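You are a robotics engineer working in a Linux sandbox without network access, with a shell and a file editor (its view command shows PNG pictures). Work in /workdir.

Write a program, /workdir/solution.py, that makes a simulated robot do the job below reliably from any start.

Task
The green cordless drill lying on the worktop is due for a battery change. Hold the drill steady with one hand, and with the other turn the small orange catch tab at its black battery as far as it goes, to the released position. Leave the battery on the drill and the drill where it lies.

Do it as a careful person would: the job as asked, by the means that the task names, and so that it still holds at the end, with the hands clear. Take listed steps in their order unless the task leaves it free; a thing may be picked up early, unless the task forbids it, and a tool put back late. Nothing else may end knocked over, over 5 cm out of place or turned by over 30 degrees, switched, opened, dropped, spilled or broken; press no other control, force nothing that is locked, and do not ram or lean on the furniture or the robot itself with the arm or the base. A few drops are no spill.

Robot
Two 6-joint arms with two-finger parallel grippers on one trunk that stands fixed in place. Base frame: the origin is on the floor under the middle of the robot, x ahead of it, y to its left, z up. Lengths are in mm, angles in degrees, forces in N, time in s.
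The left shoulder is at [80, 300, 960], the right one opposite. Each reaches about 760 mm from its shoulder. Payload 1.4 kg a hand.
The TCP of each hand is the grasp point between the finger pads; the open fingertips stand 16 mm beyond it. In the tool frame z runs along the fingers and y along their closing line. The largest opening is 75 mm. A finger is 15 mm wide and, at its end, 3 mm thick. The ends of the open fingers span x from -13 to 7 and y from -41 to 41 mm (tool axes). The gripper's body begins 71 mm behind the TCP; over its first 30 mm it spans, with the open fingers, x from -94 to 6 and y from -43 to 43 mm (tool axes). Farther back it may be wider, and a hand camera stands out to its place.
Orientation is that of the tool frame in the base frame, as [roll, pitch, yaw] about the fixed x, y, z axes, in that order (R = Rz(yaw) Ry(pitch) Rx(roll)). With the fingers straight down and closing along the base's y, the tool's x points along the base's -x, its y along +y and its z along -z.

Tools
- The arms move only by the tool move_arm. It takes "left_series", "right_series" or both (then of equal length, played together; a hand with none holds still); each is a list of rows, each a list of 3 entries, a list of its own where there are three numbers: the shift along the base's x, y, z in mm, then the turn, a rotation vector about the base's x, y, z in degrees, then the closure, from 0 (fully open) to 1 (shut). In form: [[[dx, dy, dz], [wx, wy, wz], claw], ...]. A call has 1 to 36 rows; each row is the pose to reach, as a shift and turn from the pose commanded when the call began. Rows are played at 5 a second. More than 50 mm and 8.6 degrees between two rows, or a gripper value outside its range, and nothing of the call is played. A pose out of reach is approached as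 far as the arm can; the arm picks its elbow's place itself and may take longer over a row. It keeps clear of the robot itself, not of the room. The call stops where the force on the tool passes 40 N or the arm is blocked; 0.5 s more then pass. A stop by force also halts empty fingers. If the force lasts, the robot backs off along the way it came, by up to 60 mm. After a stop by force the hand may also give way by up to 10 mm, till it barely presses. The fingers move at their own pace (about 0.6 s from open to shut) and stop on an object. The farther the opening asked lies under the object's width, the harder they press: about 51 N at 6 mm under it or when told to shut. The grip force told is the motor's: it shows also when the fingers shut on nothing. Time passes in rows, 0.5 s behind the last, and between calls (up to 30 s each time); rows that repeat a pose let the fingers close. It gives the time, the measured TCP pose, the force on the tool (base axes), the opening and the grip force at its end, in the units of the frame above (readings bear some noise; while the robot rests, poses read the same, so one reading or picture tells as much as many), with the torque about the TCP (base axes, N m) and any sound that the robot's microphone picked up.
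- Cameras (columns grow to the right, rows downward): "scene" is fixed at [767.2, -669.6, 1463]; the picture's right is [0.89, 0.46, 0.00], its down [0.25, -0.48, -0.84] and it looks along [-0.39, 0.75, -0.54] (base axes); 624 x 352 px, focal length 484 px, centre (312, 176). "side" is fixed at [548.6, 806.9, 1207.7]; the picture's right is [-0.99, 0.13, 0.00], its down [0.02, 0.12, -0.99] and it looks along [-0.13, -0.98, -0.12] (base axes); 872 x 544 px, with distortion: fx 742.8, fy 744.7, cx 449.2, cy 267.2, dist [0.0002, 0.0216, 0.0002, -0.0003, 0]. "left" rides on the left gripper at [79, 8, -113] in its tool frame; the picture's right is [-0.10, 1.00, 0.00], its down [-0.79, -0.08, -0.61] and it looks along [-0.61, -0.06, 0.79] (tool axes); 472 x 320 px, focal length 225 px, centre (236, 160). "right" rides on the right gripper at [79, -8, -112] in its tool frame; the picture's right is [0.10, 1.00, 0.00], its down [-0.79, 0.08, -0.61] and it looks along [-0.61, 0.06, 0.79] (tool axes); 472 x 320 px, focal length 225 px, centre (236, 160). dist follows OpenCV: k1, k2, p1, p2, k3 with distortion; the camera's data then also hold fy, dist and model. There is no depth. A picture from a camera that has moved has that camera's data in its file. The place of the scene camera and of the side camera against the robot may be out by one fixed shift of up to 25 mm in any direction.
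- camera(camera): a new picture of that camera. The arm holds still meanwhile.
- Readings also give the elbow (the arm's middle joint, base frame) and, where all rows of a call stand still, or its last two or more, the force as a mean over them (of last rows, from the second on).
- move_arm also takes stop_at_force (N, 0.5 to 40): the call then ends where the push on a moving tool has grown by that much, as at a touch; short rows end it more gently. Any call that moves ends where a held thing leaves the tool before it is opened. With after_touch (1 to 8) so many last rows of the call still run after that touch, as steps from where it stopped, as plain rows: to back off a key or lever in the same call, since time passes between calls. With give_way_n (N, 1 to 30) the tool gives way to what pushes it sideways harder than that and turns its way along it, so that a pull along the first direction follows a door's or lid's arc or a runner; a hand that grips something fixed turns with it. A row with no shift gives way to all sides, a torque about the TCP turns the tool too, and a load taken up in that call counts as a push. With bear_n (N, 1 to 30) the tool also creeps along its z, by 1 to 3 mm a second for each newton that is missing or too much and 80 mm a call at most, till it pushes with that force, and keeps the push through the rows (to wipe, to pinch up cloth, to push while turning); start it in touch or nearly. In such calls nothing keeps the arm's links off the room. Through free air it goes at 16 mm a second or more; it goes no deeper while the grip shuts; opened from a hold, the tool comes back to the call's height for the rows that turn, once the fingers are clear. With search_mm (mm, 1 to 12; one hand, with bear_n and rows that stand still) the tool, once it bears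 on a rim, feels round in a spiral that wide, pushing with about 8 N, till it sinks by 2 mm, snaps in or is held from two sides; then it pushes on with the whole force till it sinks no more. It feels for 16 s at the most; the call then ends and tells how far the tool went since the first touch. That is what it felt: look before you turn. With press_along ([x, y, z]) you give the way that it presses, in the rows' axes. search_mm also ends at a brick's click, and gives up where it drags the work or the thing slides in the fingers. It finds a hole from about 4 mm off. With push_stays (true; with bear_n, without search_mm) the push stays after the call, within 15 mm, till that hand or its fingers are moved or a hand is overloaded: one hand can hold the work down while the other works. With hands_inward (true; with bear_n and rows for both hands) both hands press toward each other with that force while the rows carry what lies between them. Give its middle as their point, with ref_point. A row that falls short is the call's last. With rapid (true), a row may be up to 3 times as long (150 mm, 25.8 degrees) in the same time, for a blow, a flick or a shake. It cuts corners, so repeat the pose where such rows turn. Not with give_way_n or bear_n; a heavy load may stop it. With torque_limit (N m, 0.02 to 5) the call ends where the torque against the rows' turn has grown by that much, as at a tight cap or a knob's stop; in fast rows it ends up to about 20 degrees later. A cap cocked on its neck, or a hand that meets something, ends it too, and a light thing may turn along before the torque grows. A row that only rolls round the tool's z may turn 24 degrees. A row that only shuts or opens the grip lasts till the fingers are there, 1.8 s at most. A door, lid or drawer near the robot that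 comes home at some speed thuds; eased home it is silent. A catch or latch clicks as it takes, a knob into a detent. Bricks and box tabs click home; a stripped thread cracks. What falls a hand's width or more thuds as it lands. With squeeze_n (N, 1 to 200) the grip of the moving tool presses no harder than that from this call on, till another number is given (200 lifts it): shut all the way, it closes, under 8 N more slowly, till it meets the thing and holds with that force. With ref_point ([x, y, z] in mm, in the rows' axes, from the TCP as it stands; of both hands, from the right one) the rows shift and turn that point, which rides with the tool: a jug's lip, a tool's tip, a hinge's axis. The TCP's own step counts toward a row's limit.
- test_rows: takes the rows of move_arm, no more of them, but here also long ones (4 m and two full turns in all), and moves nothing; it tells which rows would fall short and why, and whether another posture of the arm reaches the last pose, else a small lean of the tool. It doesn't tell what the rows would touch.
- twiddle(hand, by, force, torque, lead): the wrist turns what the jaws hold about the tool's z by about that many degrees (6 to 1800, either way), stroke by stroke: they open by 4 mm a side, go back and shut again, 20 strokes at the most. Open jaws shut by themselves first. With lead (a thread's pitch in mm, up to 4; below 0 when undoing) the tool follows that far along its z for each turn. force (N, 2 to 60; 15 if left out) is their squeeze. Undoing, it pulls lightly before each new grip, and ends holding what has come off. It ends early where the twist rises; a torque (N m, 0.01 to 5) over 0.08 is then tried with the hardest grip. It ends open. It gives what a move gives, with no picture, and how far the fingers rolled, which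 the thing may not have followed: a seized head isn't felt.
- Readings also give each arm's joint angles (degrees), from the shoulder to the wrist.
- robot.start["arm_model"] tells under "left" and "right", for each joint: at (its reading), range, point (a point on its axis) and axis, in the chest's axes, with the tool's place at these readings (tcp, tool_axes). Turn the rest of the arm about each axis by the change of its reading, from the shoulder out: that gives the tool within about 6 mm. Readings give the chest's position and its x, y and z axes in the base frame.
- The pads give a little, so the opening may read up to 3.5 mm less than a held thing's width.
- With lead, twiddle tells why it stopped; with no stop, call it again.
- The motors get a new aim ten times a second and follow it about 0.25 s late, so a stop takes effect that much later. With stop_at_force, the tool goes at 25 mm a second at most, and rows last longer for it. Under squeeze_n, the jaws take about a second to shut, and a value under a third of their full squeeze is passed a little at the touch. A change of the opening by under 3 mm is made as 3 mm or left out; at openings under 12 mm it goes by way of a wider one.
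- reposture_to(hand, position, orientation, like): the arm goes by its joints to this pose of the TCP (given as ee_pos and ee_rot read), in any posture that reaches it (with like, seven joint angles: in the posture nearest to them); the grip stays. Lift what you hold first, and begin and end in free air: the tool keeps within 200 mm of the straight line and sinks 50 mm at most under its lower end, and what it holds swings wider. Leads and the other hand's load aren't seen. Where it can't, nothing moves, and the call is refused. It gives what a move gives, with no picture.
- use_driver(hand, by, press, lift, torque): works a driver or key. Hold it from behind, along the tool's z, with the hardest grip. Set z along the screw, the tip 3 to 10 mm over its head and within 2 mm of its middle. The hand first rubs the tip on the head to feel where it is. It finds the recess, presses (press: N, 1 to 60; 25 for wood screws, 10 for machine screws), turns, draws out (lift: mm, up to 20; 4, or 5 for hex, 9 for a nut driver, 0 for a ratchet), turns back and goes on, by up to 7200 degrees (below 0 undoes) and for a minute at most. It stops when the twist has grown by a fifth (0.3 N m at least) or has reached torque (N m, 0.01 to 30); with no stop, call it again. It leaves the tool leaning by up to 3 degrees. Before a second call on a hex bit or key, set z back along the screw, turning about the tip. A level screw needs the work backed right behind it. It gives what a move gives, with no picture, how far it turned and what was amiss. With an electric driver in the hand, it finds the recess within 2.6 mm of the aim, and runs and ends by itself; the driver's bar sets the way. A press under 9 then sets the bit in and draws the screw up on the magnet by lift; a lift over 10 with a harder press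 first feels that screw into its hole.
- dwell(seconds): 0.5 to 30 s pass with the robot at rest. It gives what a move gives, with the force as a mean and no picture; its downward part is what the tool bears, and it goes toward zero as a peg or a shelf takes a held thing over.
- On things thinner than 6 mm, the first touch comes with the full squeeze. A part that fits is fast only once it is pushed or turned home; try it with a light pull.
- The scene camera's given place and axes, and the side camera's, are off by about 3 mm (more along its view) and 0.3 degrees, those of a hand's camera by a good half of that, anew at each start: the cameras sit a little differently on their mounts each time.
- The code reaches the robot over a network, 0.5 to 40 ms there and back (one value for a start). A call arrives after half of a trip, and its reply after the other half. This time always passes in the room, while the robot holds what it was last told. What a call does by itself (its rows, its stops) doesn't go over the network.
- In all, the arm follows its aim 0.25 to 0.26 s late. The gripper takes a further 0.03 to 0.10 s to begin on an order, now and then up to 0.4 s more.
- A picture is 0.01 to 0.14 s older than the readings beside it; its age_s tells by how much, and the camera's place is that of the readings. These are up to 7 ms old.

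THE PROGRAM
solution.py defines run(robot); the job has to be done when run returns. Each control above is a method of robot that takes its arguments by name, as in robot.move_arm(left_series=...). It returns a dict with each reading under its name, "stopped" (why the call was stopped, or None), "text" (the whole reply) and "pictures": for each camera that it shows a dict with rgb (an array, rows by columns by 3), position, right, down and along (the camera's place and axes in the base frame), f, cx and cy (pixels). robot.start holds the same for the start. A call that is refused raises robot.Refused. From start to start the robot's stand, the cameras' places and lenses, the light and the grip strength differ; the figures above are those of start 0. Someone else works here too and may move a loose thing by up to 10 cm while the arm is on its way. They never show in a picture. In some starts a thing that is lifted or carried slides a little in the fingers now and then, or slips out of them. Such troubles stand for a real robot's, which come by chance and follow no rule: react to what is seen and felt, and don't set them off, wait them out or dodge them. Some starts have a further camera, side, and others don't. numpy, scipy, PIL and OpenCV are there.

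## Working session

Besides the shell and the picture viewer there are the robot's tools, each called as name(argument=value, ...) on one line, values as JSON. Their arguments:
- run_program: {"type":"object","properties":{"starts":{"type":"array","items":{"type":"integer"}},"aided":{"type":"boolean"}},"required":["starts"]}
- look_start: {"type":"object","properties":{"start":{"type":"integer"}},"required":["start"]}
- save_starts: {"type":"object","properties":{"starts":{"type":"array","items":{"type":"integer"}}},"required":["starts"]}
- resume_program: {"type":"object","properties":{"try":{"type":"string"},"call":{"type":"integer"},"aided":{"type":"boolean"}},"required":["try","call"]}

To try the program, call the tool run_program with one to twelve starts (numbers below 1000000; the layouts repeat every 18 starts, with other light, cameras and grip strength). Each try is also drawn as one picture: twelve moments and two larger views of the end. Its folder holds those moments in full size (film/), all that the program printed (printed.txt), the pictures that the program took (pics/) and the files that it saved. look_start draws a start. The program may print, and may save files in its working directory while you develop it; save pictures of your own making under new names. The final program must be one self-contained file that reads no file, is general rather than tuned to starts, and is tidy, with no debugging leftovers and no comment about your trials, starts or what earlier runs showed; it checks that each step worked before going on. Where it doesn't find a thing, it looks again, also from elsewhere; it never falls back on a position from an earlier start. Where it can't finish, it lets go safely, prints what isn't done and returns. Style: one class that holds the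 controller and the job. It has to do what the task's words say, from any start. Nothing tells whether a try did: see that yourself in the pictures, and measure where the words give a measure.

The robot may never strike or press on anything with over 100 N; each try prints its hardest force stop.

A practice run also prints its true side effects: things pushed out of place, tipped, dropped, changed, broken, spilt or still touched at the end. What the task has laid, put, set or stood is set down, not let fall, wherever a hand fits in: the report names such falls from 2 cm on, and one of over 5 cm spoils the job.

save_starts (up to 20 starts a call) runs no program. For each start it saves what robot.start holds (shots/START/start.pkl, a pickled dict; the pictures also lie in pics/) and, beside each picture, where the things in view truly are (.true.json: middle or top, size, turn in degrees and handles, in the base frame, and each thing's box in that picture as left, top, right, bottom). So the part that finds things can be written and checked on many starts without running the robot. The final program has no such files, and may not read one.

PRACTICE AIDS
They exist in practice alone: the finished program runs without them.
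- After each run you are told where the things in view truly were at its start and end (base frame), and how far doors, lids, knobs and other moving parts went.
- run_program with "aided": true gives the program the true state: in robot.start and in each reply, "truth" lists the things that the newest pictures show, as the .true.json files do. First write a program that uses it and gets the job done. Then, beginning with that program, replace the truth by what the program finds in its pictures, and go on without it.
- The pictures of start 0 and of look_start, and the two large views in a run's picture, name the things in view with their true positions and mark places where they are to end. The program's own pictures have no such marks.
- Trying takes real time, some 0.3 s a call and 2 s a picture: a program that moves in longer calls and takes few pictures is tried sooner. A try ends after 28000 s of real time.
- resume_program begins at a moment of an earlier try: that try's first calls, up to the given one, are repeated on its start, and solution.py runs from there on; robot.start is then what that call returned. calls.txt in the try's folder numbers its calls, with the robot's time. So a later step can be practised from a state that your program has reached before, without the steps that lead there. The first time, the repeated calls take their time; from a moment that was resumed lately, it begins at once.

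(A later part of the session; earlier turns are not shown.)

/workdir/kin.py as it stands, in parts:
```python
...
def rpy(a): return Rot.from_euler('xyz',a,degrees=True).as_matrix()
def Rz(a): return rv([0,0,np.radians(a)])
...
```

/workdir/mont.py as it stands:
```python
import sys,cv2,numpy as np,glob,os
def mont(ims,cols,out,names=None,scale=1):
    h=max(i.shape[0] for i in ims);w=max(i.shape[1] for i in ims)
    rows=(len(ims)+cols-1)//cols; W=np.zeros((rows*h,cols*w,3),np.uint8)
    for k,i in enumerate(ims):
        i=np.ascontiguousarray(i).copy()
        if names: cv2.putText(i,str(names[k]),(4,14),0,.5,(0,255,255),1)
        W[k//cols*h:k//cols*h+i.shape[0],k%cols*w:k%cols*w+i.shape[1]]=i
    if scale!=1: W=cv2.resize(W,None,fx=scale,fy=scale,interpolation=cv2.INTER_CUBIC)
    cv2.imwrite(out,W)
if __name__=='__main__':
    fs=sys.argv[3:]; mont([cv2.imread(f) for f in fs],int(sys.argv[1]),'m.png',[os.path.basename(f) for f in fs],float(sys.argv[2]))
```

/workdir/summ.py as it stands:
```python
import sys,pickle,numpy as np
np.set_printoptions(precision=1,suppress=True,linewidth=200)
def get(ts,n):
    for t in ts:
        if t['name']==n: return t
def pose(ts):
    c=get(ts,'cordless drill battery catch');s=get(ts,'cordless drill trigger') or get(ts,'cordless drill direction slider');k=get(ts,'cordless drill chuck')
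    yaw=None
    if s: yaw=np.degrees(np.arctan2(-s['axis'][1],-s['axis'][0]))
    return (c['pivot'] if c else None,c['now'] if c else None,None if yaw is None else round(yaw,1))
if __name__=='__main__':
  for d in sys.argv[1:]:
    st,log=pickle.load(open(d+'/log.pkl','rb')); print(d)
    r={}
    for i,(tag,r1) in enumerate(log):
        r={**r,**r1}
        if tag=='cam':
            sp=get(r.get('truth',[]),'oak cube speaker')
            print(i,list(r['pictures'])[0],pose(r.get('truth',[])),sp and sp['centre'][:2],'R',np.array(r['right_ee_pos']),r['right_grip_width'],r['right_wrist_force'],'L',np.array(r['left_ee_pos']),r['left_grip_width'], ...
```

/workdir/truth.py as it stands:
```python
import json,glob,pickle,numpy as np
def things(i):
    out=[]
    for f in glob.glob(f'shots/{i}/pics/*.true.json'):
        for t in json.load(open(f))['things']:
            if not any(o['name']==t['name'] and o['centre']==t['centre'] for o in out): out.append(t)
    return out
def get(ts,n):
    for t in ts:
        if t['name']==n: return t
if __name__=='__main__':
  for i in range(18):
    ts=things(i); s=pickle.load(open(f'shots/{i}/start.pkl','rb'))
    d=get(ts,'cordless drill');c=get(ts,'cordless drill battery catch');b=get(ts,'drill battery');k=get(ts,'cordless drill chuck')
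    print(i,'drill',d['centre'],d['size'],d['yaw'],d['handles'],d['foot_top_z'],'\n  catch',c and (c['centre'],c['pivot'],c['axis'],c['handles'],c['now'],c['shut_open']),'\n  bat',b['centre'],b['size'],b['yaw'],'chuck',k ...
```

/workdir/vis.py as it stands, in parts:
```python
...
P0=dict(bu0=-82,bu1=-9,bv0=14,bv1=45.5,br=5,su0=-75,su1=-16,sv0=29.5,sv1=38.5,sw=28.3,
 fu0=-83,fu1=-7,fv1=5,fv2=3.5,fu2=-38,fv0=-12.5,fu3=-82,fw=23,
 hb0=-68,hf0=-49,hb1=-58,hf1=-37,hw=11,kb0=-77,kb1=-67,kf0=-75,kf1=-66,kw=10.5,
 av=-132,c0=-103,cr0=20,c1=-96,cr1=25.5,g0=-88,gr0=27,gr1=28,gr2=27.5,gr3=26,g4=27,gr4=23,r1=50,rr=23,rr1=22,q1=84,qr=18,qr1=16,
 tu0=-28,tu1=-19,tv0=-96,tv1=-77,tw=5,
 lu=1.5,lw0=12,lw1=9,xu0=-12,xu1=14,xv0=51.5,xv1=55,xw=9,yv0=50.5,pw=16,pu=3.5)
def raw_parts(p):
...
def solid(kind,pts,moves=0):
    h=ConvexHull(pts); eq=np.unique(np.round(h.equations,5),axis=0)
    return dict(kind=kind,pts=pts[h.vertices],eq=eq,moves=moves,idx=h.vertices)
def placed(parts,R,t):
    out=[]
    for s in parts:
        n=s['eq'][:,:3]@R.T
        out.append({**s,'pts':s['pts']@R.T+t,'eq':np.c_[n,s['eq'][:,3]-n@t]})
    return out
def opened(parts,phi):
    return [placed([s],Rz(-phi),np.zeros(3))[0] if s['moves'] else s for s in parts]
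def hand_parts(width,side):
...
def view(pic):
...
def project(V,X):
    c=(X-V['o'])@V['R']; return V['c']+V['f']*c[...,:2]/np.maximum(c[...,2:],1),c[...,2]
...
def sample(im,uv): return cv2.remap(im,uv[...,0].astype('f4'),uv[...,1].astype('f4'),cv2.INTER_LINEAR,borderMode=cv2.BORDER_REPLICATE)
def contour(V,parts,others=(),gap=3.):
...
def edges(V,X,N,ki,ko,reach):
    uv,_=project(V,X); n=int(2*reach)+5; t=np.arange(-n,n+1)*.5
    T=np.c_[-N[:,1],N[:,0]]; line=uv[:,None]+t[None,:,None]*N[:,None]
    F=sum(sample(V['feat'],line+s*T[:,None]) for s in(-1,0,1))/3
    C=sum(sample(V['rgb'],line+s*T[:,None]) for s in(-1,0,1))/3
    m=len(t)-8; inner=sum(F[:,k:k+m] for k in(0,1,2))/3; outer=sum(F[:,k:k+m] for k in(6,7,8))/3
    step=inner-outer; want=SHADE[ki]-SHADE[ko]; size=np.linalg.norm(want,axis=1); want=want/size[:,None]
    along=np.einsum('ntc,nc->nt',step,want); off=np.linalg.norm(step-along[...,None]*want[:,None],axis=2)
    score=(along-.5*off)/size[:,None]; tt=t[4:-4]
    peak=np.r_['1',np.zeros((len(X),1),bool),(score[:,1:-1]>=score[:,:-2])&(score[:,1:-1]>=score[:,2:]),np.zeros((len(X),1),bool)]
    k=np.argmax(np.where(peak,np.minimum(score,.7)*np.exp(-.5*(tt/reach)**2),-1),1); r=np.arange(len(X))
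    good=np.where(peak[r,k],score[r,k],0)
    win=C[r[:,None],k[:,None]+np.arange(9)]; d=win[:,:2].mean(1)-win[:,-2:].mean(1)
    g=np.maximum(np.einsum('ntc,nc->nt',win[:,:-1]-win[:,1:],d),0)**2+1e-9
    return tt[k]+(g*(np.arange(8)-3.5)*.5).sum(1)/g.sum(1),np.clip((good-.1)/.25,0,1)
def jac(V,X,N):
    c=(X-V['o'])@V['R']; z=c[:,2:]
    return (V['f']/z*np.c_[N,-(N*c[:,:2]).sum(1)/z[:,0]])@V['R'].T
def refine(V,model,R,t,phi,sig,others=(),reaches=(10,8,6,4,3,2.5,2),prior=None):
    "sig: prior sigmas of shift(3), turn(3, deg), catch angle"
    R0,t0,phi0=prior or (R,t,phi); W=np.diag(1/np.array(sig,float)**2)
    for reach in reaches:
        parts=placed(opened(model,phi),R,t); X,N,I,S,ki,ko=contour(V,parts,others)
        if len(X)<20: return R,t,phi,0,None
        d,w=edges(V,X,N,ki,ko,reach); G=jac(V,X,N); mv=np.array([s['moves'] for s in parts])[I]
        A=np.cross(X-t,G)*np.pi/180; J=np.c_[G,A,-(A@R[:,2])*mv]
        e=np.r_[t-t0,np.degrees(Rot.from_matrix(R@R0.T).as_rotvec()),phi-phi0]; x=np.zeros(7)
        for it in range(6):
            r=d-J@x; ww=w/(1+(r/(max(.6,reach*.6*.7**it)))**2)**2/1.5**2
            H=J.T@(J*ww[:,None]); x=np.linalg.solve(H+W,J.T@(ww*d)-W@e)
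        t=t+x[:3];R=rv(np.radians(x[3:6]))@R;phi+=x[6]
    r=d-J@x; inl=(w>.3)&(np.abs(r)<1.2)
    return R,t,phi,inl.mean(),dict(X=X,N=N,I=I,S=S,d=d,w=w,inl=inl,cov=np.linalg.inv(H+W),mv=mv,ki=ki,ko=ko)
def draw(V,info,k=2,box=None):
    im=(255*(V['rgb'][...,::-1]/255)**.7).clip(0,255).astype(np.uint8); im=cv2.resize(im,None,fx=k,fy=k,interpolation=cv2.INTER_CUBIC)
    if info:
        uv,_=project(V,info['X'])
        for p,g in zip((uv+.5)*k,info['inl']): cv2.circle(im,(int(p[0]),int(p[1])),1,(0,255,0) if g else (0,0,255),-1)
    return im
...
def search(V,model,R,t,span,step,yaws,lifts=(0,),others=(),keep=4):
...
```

View /workdir/m.png

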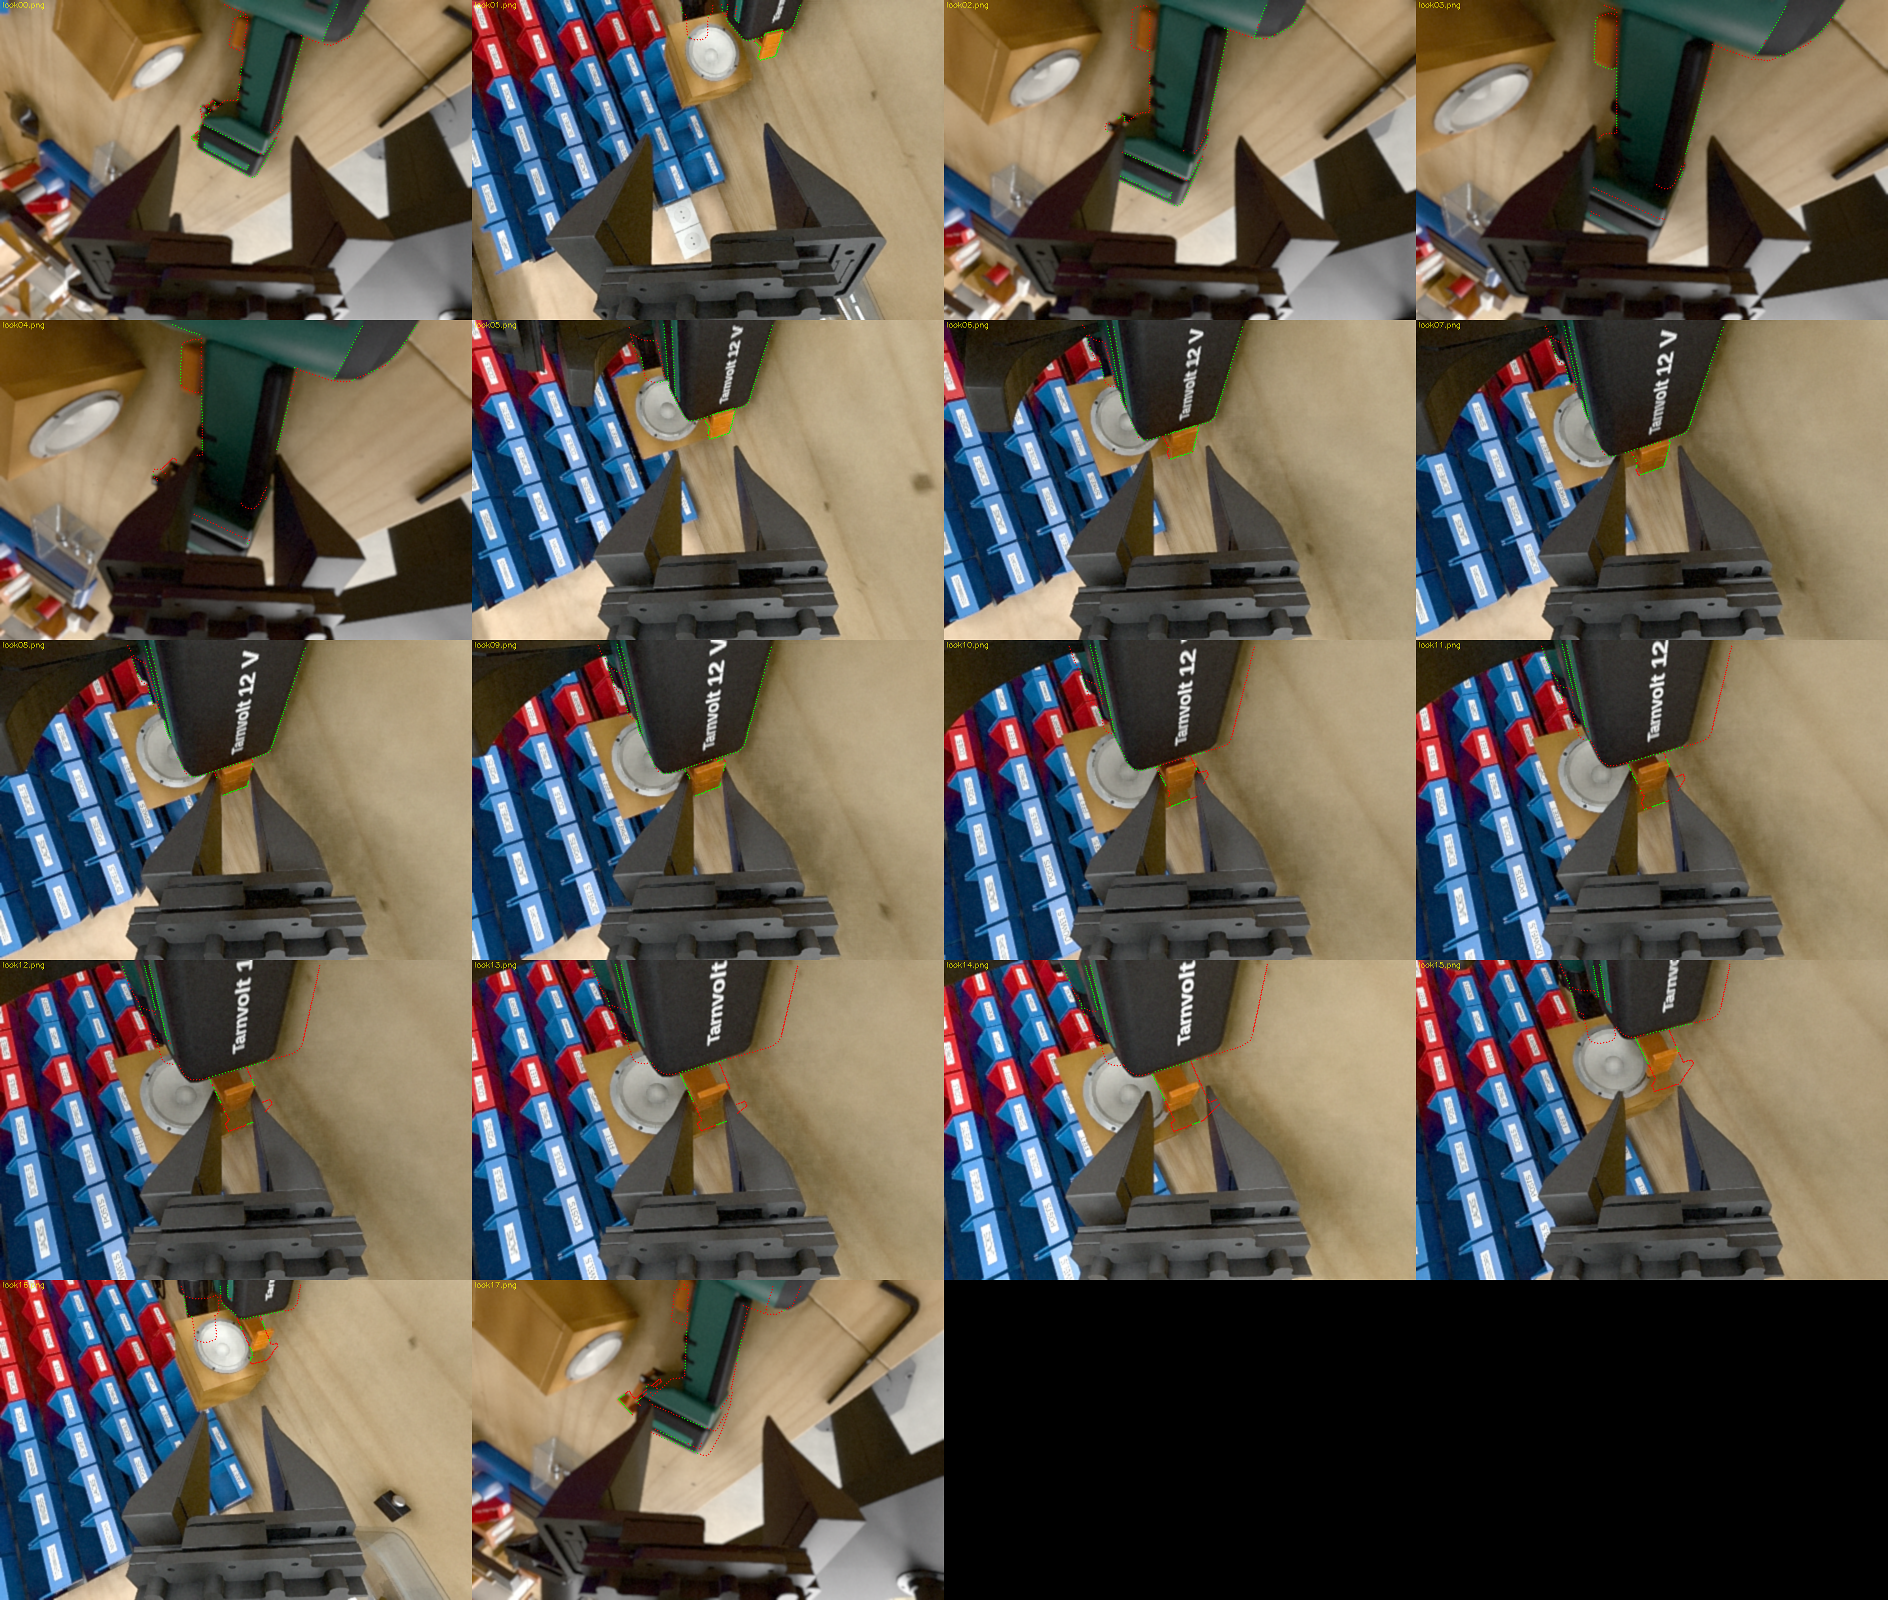

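```bash
cd /workdir && grep -h "LOOK [0-8] " runs/006_start*/log.txt | awk '{print}' | cut -c1-75 | grep right; python3 mont.py 2 1 runs/006_start7/look00.png runs/006_start7/look02.png runs/006_start7/look03.png runs/006_start4/look03.png
```

```text
LOOK 0 right [510.8 -12.5 965.7] [ 3.4 -2.5 -1.3] phi 0.0 q 0.69 n 250 [0.3
LOOK 2 right [508.6 -15.6 962.1] [ 3.4 -3.2 -1.4] phi 0.0 q 0.58 n 268 [0.3
LOOK 3 right [506.4 -18.2 959.5] [ 3.5 -2.7 -1.6] phi 0.0 q 0.56 n 256 [0.4
LOOK 4 right [508.3 -12.7 959.4] [ 3.1 -2.6  1.7] phi 0.0 q 0.43 n 247 [0.3
LOOK 0 right [505.4  14.7 934.4] [-0.4  3.6 -1.7] phi -0.0 q 0.77 n 255 [0.
LOOK 2 right [507.3  15.6 936.8] [-0.5  3.5 -1.7] phi 0.0 q 0.54 n 272 [0.3
LOOK 3 right [509.8  16.2 936.5] [-0.7  4.  -1.8] phi 0.0 q 0.52 n 250 [0.4
LOOK 4 right [511.3  20.6 935.7] [-0.9  4.4  0.7] phi 0.0 q 0.33 n 245 [0.6
LOOK 0 right [555.6 -19.  953. ] [1.2 0.  1.9] phi 0.0 q 0.74 n 237 [0.3 0.
LOOK 2 right [556.8 -22.1 951.7] [1.8 0.  2. ] phi 0.0 q 0.52 n 267 [0.3 0.
LOOK 3 right [558.2 -24.9 950.6] [1.8 0.5 1.6] phi 0.0 q 0.49 n 241 [0.4 0.
LOOK 4 right [558.1 -22.9 951.1] [1.8 0.7 3.1] phi 0.0 q 0.50 n 226 [0.3 0.
LOOK 0 right [507.8 -23.5 953.4] [ 0.6 -0.2  1.4] phi 0.0 q 0.71 n 225 [0.3
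LOOK 2 right [509.  -29.4 956.2] [ 1.7 -0.1  1. ] phi 0.0 q 0.53 n 275 [0.3
LOOK 3 right [510.2 -32.  956.3] [ 1.9 -0.4  0.4] phi 0.0 q 0.54 n 240 [0.4
LOOK 4 right [509.9 -31.8 956.7] [ 2.3 -0.6  0.3] phi 0.0 q 0.52 n 234 [0.3
LOOK 0 right [513.5  -0.1 936.2] [-4.1  1.2 -2.7] phi 0.0 q 0.80 n 213 [0.3
LOOK 2 right [514.7   4.8 938.7] [-4.3  1.4 -2.6] phi -0.0 q 0.74 n 277 [0.
LOOK 3 right [513.9  11.1 939.7] [-4.   1.7 -2.4] phi -0.0 q 0.69 n 250 [0.
LOOK 4 right [512.4  10.9 939.6] [-3.9  1.8 -2.1] phi -0.0 q 0.69 n 233 [0.
LOOK 0 right [560.4 -17.3 958.6] [ 0.7 -2.4  2. ] phi 0.0 q 0.79 n 267 [0.3
LOOK 2 right [557.5 -18.3 957.6] [ 0.5 -2.4  2.1] phi -0.0 q 0.75 n 273 [0.
LOOK 3 right [555.7 -18.4 956.6] [ 1.2 -2.1  2.1] phi -0.0 q 0.67 n 250 [0.
LOOK 4 right [554.8 -17.1 956.9] [ 1.  -2.1  3.7] phi -0.0 q 0.66 n 215 [0.
LOOK 0 right [505.8 -23.4 952.9] [ 0.2 -1.  -1.5] phi -0.0 q 0.61 n 280 [0.
LOOK 2 right [506.1 -28.  953.2] [ 0.4 -0.8 -1.3] phi -0.0 q 0.60 n 272 [0.
LOOK 3 right [508.4 -30.  944.4] [ 1.1 -0.2 -2.1] phi -0.0 q 0.45 n 241 [0.
LOOK 4 right [510.1 -28.6 943.3] [ 1.1  0.  -1.3] phi -0.0 q 0.44 n 235 [0.
LOOK 0 right [514.3  30.2 961.1] [ 0.2 -2.4  1. ] phi 0.0 q 0.77 n 226 [0.3
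LOOK 2 right [512.4  27.6 959.8] [-0.2 -2.4  0.5] phi -0.0 q 0.61 n 277 [0.
LOOK 3 right [508.7  29.9 958.4] [-0.  -2.8  0.6] phi -0.0 q 0.65 n 247 [0.
LOOK 4 right [508.   30.  958.7] [-0. -3.  1.] phi -0.0 q 0.64 n 215 [0.4 0
```

View /workdir/m.png

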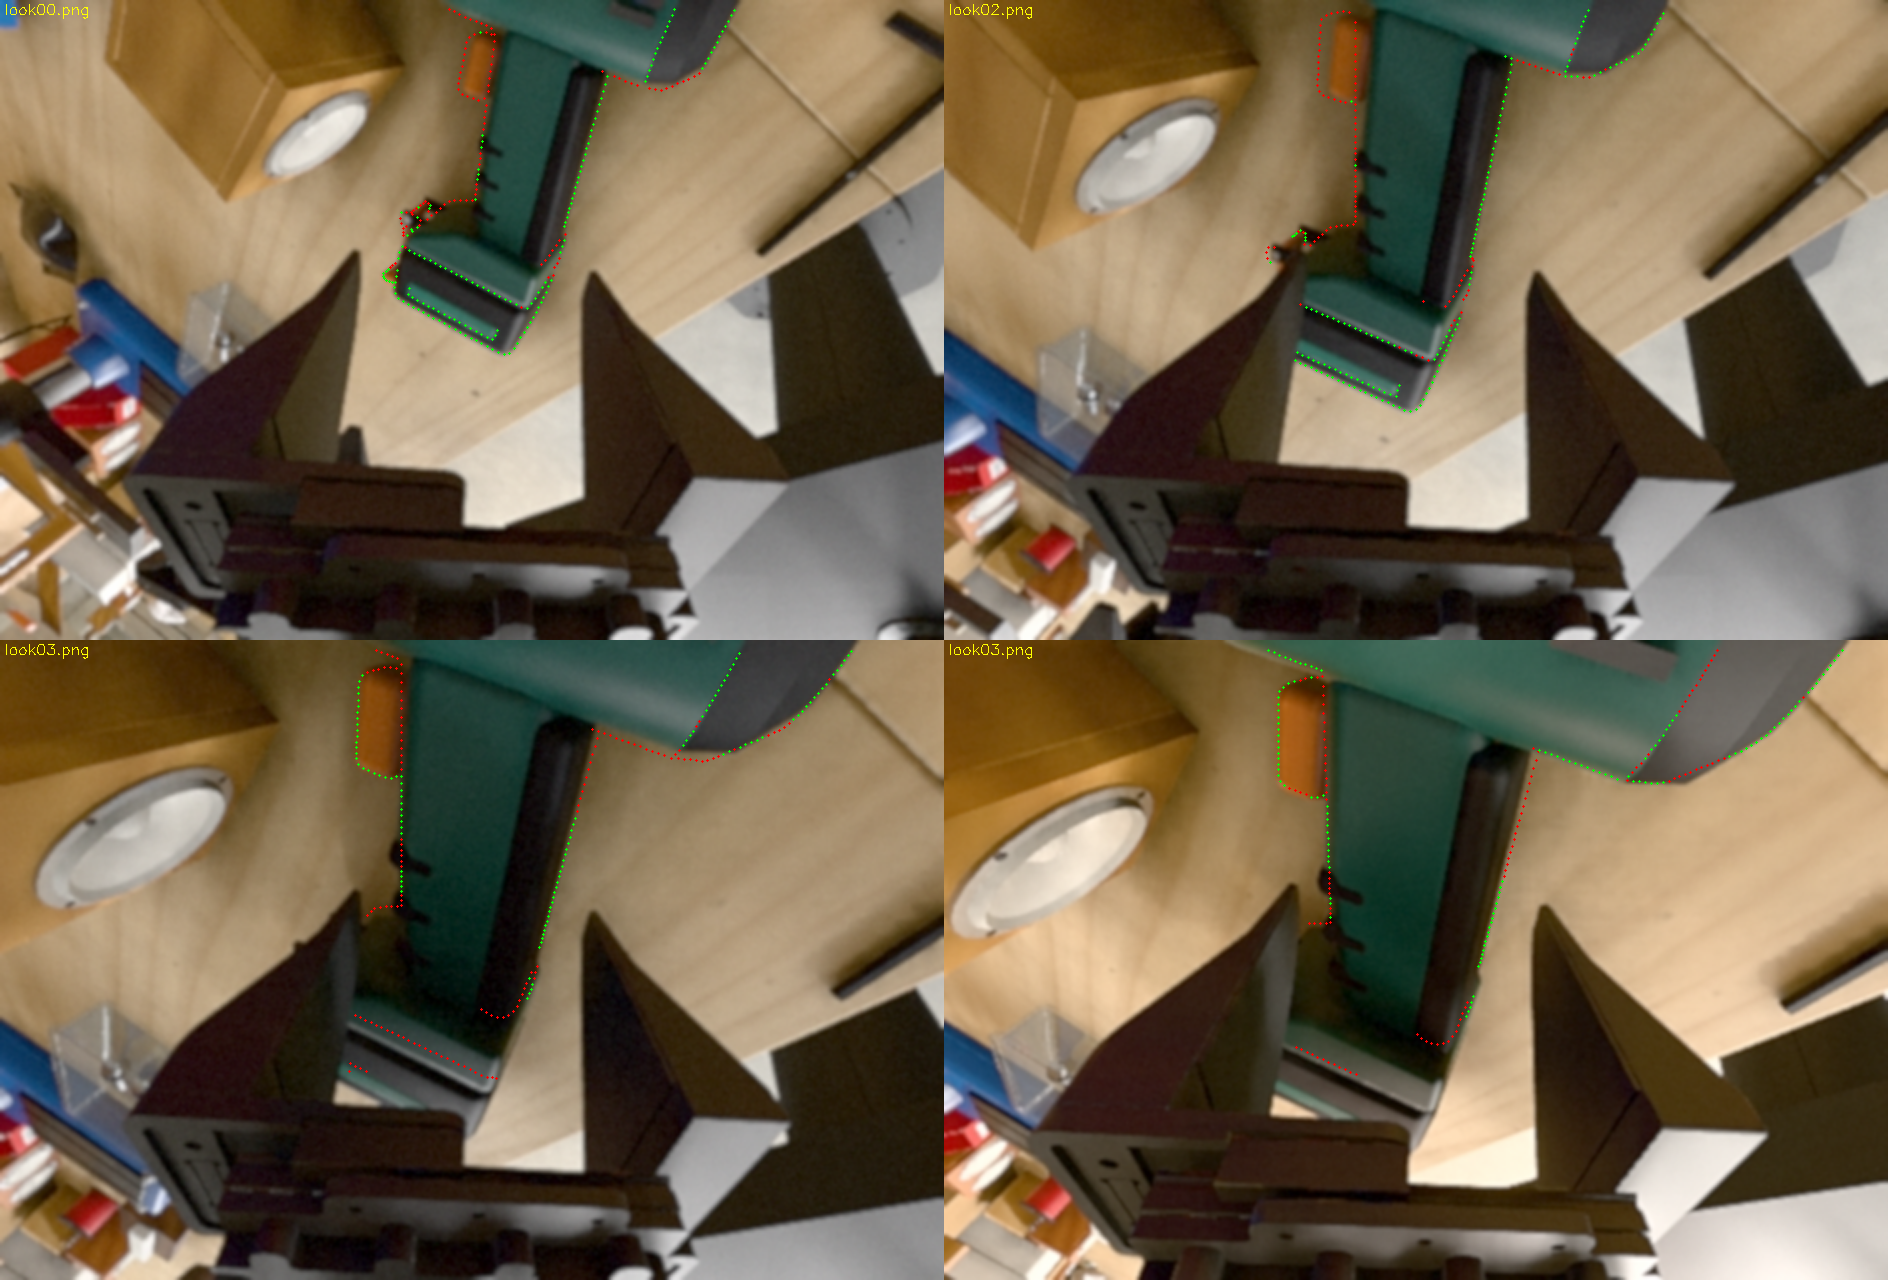

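```bash
cd /workdir && cat fitmodel2.py; cat > mkdata.py <<'E'
import sys,pickle,glob,json
from vis import *
from kin import *
from summ import pose as tpose
model=[solid(*a) for a in raw_parts(json.load(open('P.json')))]
out=[]
for d in sorted(glob.glob('runs/005*')+glob.glob('runs/006*')):
    st,log=pickle.load(open(d+'/log.pkl','rb')); r=dict(st); yaw=20;piv=None;n=0;off={}
    for i,(tag,r1) in enumerate(log):
        r={**r,**r1}
        if tag!='cam': continue
        h=list(r1['pictures'])[0]; p,a,y=tpose(r1['truth']); piv=p or piv; yaw=y or yaw; phi=a if a is not None else phi
        if h=='scene': continue
        pic=r1['pictures'][h]; V=view(pic)
        hs={k:(r[k+'_grip_width'],rpy(r[k+'_ee_rot']),np.array(r[k+'_ee_pos'])) for k in('left','right')}
        oth=[s for k in hs for s in placed(hand_parts(hs[k][0],k),*hs[k][1:])]
        R0,t0=Rz(yaw),np.array(piv,float)
        if h not in off:
            sc,R,t=search(V,model,R0,t0,(32,32),4,(-4,0,4),(-20,-10,0,10,20),oth)[0]; sig=[15]*3+[3]*3
        else: R,t=off[h][0]@R0,t0+off[h][1]; sig=[4]*3+[1]*3
        R,t,_,q,info=refine(V,model,R,t,phi,sig+[.01],oth)
        off[h]=R@R0.T,t-t0
        out.append(dict(run=d,n=n,hand=h,pic=pic,hs=hs,R=R,t=t,phi=phi,R0=R0,t0=t0,q=q)); n+=1
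    print(d,[round(o['q'],2) for o in out[-n:]])
pickle.dump(out,open('data.pkl','wb'))
E
time python3 mkdata.py | sed 's/np.float64//g'
```

```text
import pickle,sys,json
from vis import *
from truth import things,get
from mont import mont
np.set_printoptions(precision=2,suppress=True,linewidth=200)
data=pickle.load(open('fitdata.pkl','rb'))
P=dict(P0);P.update(c0=-106,c1=-101,g0=-91)
model=[solid(*a) for a in raw_parts(P)]
for i in range(18):
    s=pickle.load(open(f'shots/{i}/start.pkl','rb'));c=np.array(get(things(i),'cordless drill battery catch')['pivot'])
    for cam in('side','scene'):
        if cam=='side' and i in(1,14,17): continue
        V=view(s['pictures'][cam])
        R,t,phi,q,info=refine(V,model,Rz(20),c,0,[15]*3+[.5]*3+[.01],reaches=(16,12,10,8,6,4,3,2.5,2))
        print(i,cam,t-c,round(q,2))
        if q>.55: data.append([f'{i}{cam}',V,R,t,[]])
keys=list(P); sig={k:3. for k in keys}; sig.update(av=.1,br=1,lu=.3,sw=.3)
def joint(P,reach):
    raw=raw_parts(P); model=[solid(*a) for a in raw]
    dV=[[ (b[1]-a[1])/.01 for a,b in zip(raw,raw_parts({**P,k:P[k]+.01}))] for k in keys]
    dV=[np.stack([dV[k][i] for k in range(len(keys))],-1) for i in range(len(raw))]
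    n=len(keys);H=np.zeros((n,n));g=np.zeros(n);Q=[]
    for d in data:
        hand=len(d[4])>0
        if len(d)==5: d.append((d[2],d[3],0))
        sg=[15]*3+[3 if hand else .5]*3+[.01]
        R,t,phi,q,info=refine(d[1],model,d[2],d[3],0,sg,d[4],reaches=(reach,reach),prior=d[5]); d[2:4]=R,t;Q.append(q)
        X,N,I,S,ki,ko=contour(d[1],placed(model,R,t),d[4]); e,w=edges(d[1],X,N,ki,ko,reach); G=jac(d[1],X,N)
        D=np.array([dV[i][int(a)]*(1-f)+dV[i][int(b)]*f for i,(a,b,f) in zip(I,S)])
        Jp=np.einsum('nc,nck->nk',G@R,D);Jc=np.c_[G,np.cross(X-t,G)*np.pi/180]
        w=w/(1+(e/(reach*.5))**2)**2
        Hc=Jc.T@(Jc*w[:,None])+np.diag(1/np.array(sg[:6])**2);B=Jp.T@(Jc*w[:,None])
        H+=Jp.T@(Jp*w[:,None])-B@np.linalg.solve(Hc,B.T); g+=Jp.T@(w*e)-B@np.linalg.solve(Hc,Jc.T@(w*e))
    W=np.array([1/sig[k]**2 for k in keys])*10; H+=np.diag(W); g+=W*np.array([P0[k]-P[k] for k in keys])
    for ks,val in((('bu0','bu1'),-91.4),(('bv0','bv1'),58.8)):
        a=np.array([k in ks for k in keys])*1.;H+=300*np.outer(a,a);g+=300*a*(val-sum(P[k] for k in ks))
    x=np.linalg.solve(H,g); print(reach,np.mean(Q[:15]),np.mean(Q[15:]),np.abs(x).max())
    return {k:P[k]+float(a) for k,a in zip(keys,x)}
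for reach in(6,6,5,4,4,3,3,2,2,2): P=joint(P,reach)
P={k:round(v,1) for k,v in P.items()};print(P); json.dump(P,open('P.json','w'))
model=[solid(*a) for a in raw_parts(P)];ims=[]
for d in data[:15]:
    R,t,phi,q,info=refine(d[1],model,d[2],d[3],0,[15]*3+[3]*3+[.01],d[4],reaches=(2,2),prior=d[5])
    print(d[0],t,np.degrees(Rot.from_matrix(R@Rz(-20)).as_rotvec()),round(q,2));ims.append(draw(d[1],info,2))
mont([ims[i] for i in(1,2,6,7,10,14)],2,'m.png')
runs/005_start0 [(0.82), (0.85), (0.68), (0.64), (0.73), (0.9), (0.85), (0.85), (0.87), (0.89), (0.77), (0.63), (0.55), (0.6), (0.61), (0.56), (0.5), (0.79)]
runs/006_start1 [(0.69), (0.85), (0.6), (0.56), (0.55), (0.87), (0.86), (0.88), (0.89), (0.86), (0.75), (0.6), (0.43), (0.39), (0.36), (0.53), (0.48), (0.69)]
runs/006_start2 [(0.77), (0.88), (0.54), (0.52), (0.52), (0.87), (0.88), (0.85), (0.89), (0.83), (0.78), (0.66), (0.56), (0.52), (0.53), (0.53), (0.61), (0.68)]
runs/006_start3 [(0.74), (0.89), (0.52), (0.51), (0.5), (0.88), (0.85), (0.85), (0.89), (0.86), (0.73), (0.67), (0.47), (0.51), (0.52), (0.5), (0.45), (0.64)]
runs/006_start4 [(0.74), (0.84), (0.55), (0.54), (0.51), (0.86), (0.82), (0.84), (0.88), (0.81), (0.75), (0.68), (0.67), (0.62), (0.59), (0.59), (0.6), (0.73)]
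runs/006_start5 [(0.8), (0.89), (0.75), (0.69), (0.7), (0.87), (0.87), (0.85), (0.91), (0.87), (0.82), (0.66), (0.47), (0.45), (0.44), (0.43), (0.53), (0.78)]
runs/006_start6 [(0.8), (0.87), (0.76), (0.67), (0.68), (0.87), (0.85), (0.86), (0.87), (0.86), (0.86), (0.74), (0.57), (0.51), (0.55), (0.62), (0.63), (0.77)]
runs/006_start7 [(0.63), (0.85), (0.61), (0.44), (0.48), (0.81), (0.8), (0.81), (0.87), (0.88), (0.87), (0.84), (0.82), (0.78), (0.79), (0.78), (0.76), (0.62)]
runs/006_start8 [(0.77), (0.84), (0.61), (0.65), (0.64), (0.84), (0.83), (0.82), (0.89), (0.84), (0.86), (0.76), (0.71), (0.5), (0.49), (0.58), (0.59), (0.78)]
real	0m16.536s
user	0m16.282s
sys	0m0.259s
```

```bash
cd /workdir && cat > prof.py <<'E'
import pickle,json
from vis import *
np.set_printoptions(precision=0,suppress=True,linewidth=220)
D=pickle.load(open('data.pkl','rb'))
model=[solid(*a) for a in raw_parts(json.load(open('P.json')))]
for o in D:
    if o['n'] not in(3,7): continue
    V=view(o['pic']); oth=[s for k in o['hs'] for s in placed(hand_parts(o['hs'][k][0],k),*o['hs'][k][1:])]
    X,N,I,S,ki,ko=contour(V,placed(opened(model,o['phi']),o['R'],o['t']),oth)
    m=(I==(5 if o['n']==3 else 0))&(ko==0); X,N,ki,ko=X[m],N[m],ki[m],ko[m]
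    d,w=edges(V,X,N,ki,ko,4); uv,_=project(V,X); t=np.arange(-7,7.1,1)
    g=np.asarray(o['pic']['rgb']).astype('f4')[...,0]
    P=sample(g,uv[:,None]+(d[:,None]+t)[...,None]*N[:,None])[w>.5]
    print(o['run'][-6:],o['hand'],len(P),np.median(P,0))
E
python3 prof.py
```

```text
start0 right 45 [ 40.  40.  40.  40.  40.  40.  36.  83. 137. 132. 132. 133. 135. 135. 136.]
start0 left 73 [29. 30. 30. 28. 27. 28. 35. 50. 65. 71. 72. 75. 79. 84. 91.]
start1 right 46 [ 29.  29.  30.  29.  30.  29.  37.  83. 130. 136. 135. 137. 137. 137. 138.]
start1 left 76 [27. 29. 29. 28. 25. 25. 32. 49. 69. 73. 73. 75. 77. 82. 87.]
start2 right 45 [ 22.  23.  23.  23.  24.  24.  29.  79. 131. 133. 132. 134. 136. 136. 138.]
start2 left 74 [21. 25. 26. 24. 22. 22. 29. 45. 61. 67. 67. 69. 72. 76. 80.]
start3 right 41 [ 28.  24.  25.  25.  25.  25.  33.  76. 120. 125. 123. 125. 126. 127. 128.]
start3 left 72 [20. 20. 20. 21. 18. 18. 23. 42. 62. 64. 64. 66. 68. 73. 77.]
start4 right 44 [ 66.  66.  66.  66.  66.  67.  80. 122. 164. 178. 179. 180. 180. 181. 182.]
start4 left 73 [33. 33. 32. 32. 31. 32. 38. 57. 76. 84. 83. 84. 86. 91. 97.]
start5 right 48 [ 26.  28.  28.  28.  28.  27.  32.  82. 136. 136. 135. 136. 137. 139. 140.]
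start5 left 74 [20. 20. 19. 19. 18. 19. 24. 39. 55. 61. 61. 62. 64. 67. 71.]
start6 right 44 [ 45.  45.  44.  44.  44.  44.  45.  98. 147. 145. 145. 145. 145. 146. 147.]
start6 left 73 [16. 16. 16. 16. 15. 17. 22. 37. 57. 60. 61. 62. 64. 68. 74.]
start7 right 32 [ 31.  31.  31.  31.  31.  34.  46.  72.  96. 108. 111. 112. 114. 115. 117.]
start7 left 73 [19. 20. 19. 18. 18. 18. 23. 37. 52. 56. 58. 60. 61. 64. 68.]
start8 right 50 [ 23.  23.  24.  24.  24.  25.  28.  79. 130. 130. 129. 130. 131. 132. 133.]
start8 left 73 [17. 17. 17. 16. 16. 16. 26. 44. 63. 71. 71. 72. 75. 79. 83.]
```

```bash
cd /workdir && python3 - <<'E'
s=open('vis.py').read()
old=s[s.index("    win=C[r[:,None]"):s.index("def jac")]
new='''    good=np.clip((good-.1)/.25,0,1); d=tt[k]
    for _ in range(2):
        w=np.arange(-5,6)*.5; line=uv[:,None]+(d[:,None]+w)[...,None]*N[:,None]
        C=sum(sample(V['rgb'],line+s*T[:,None]) for s in(-1,0,1))
        g=np.maximum(np.einsum('ntc,nc->nt',C[:,:-1]-C[:,1:],C[:,2]-C[:,-3]),0)**2*np.hanning(12)[1:-1]+1e-9
        d=d+g@(w[1:]-.25)/g.sum(1)
    return d,good
'''
s=s.replace(old,new).replace("    C=sum(sample(V['rgb'],line+s*T[:,None]) for s in(-1,0,1))/3\n","")
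s=s.replace("max(.6,reach*.6*.7**it)","max(1.5,reach*.8*.75**it)")
open('vis.py','w').write(s)
E
cat > fit3.py <<'E'
import pickle,sys,json
from vis import *
from truth import things,get
from mont import mont
np.set_printoptions(precision=2,suppress=True,linewidth=200)
D=pickle.load(open('data.pkl','rb'))
data=[]
for o in D:
    if o['n'] in(0,1,2,3,5,7,11,13,15,17):
        oth=[s for k in o['hs'] for s in placed(hand_parts(o['hs'][k][0],k),*o['hs'][k][1:])]
        data.append([o['run'][-1]+'_%d'%o['n'],view(o['pic']),o['R'],o['t'],oth,(o['R0'],o['t0'],o['phi'])])
nh=len(data)
for d in pickle.load(open('fitdata.pkl','rb')): data.append([*d[:5],(d[2],d[3],0)])
P=json.load(open('P.json')); P={**P0,**P}; Pp=dict(P)
model=[solid(*a) for a in raw_parts(P)]
for i in range(0,18,2):
    s=pickle.load(open(f'shots/{i}/start.pkl','rb'));c=np.array(get(things(i),'cordless drill battery catch')['pivot'])
    for cam in('scene',):
        V=view(s['pictures'][cam])
        R,t,phi,q,info=refine(V,model,Rz(20),c,0,[15]*3+[.5]*3+[.01],reaches=(16,12,10,8,6,4,3,2.5,2))
        if q>.55: data.append([f'{i}{cam}',V,R,t,[],(Rz(20),c,0)])
keys=list(P); sig={k:3. for k in keys}; sig.update(av=.1,br=1,lu=.3,sw=.3)
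def joint(P,reach):
    raw=raw_parts(P); model=[solid(*a) for a in raw]
    dV=[[ (b[1]-a[1])/.01 for a,b in zip(raw,raw_parts({**P,k:P[k]+.01}))] for k in keys]
    dV=[np.stack([dV[k][i] for k in range(len(keys))],-1) for i in range(len(raw))]
    n=len(keys);H=np.zeros((n,n));g=np.zeros(n);Q=[]
    for d in data:
        hand=len(d[4])>0; phi=d[5][2]
        sg=[15]*3+[3 if hand else .5]*3+[.01]
        R,t,_,q,info=refine(d[1],model,d[2],d[3],phi,sg,d[4],reaches=(reach,reach),prior=d[5]); d[2:4]=R,t;Q.append(q)
        X,N,I,S,ki,ko=contour(d[1],placed(opened(model,phi),R,t),d[4]); e,w=edges(d[1],X,N,ki,ko,reach); G=jac(d[1],X,N)
        Dd=np.array([(Rz(-phi) if model[i]['moves'] else np.eye(3))@(dV[i][int(a)]*(1-f)+dV[i][int(b)]*f) for i,(a,b,f) in zip(I,S)])
        Jp=np.einsum('nc,nck->nk',G@R,Dd);Jc=np.c_[G,np.cross(X-t,G)*np.pi/180]
        w=w/(1+(e/(reach*.6))**2)**2
        Hc=Jc.T@(Jc*w[:,None])+np.diag(1/np.array(sg[:6])**2);B=Jp.T@(Jc*w[:,None])
        H+=Jp.T@(Jp*w[:,None])-B@np.linalg.solve(Hc,B.T); g+=Jp.T@(w*e)-B@np.linalg.solve(Hc,Jc.T@(w*e))
    W=np.array([1/sig[k]**2 for k in keys])*30; H+=np.diag(W); g+=W*np.array([Pp[k]-P[k] for k in keys])
    for ks,val in((('bu0','bu1'),-91.4),(('bv0','bv1'),58.8)):
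        a=np.array([k in ks for k in keys])*1.;H+=1000*np.outer(a,a);g+=1000*a*(val-sum(P[k] for k in ks))
    x=np.linalg.solve(H,g); print(reach,np.round([np.mean(Q[k:nh:10]) for k in range(10)],2),round(np.mean(Q[nh:]),2),round(np.abs(x).max(),1))
    return {k:P[k]+float(a) for k,a in zip(keys,x)}
for reach in(8,6,6,5,4,4,3,3,2.5,2.5): P=joint(P,reach)
P={k:round(v,1) for k,v in P.items()};print({k:(Pp[k],P[k]) for k in P if abs(P[k]-Pp[k])>.9}); json.dump(P,open('P2.json','w'))
model=[solid(*a) for a in raw_parts(P)];ims=[]
for d in data:
    if d[0] in('7_0','7_3','2_3','2_13','3_15','3_17'):
        R,t,phi,q,info=refine(d[1],model,d[2],d[3],d[5][2],[15]*3+[3]*3+[.01],d[4],reaches=(2,2),prior=d[5]); ims.append(draw(d[1],info,2))
mont(ims,2,'m.png')
E
time python3 fit3.py
```

```text
8 [0.76 0.86 0.66 0.61 0.85 0.86 0.7  0.49 0.57 0.73] 0.8 2.8
6 [0.82 0.87 0.76 0.72 0.88 0.92 0.89 0.8  0.85 0.83] 0.81 1.5
6 [0.81 0.87 0.74 0.69 0.89 0.92 0.89 0.85 0.85 0.81] 0.8 1.6
5 [0.82 0.87 0.78 0.77 0.89 0.91 0.9  0.85 0.86 0.83] 0.81 0.3
4 [0.82 0.87 0.78 0.78 0.89 0.91 0.9  0.86 0.86 0.84] 0.83 0.4
4 [0.82 0.87 0.77 0.78 0.89 0.91 0.91 0.86 0.85 0.83] 0.83 1.7
3 [0.82 0.87 0.74 0.69 0.89 0.91 0.9  0.86 0.85 0.82] 0.82 1.6
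3 [0.82 0.87 0.77 0.78 0.89 0.91 0.91 0.85 0.85 0.84] 0.83 0.2
2.5 [0.81 0.87 0.77 0.78 0.89 0.91 0.9  0.85 0.85 0.83] 0.83 1.7
2.5 [0.81 0.87 0.74 0.71 0.88 0.91 0.9  0.85 0.85 0.82] 0.82 1.5
{'bu0': (-81.2, -80.3), 'bu1': (-10.2, -11.2), 'br': (6.2, 7.4), 'fu1': (-10.1, -11.5), 'fv0': (-11.4, -10.4), 'fw': (24.5, 25.6), 'hf0': (-45.7, -42.9), 'hf1': (-34.0, -35.9), 'kb1': (-67.1, -65.6), 'cr0': (19.0, 17.9), 'c1': (-98.2, -101.3), 'cr1': (27.6, 26.6), 'lw0': (11.6, 8.7), 'lw1': (9.7, 8.7)}
real	0m42.055s
user	1m14.475s
sys	0m0.469s
```

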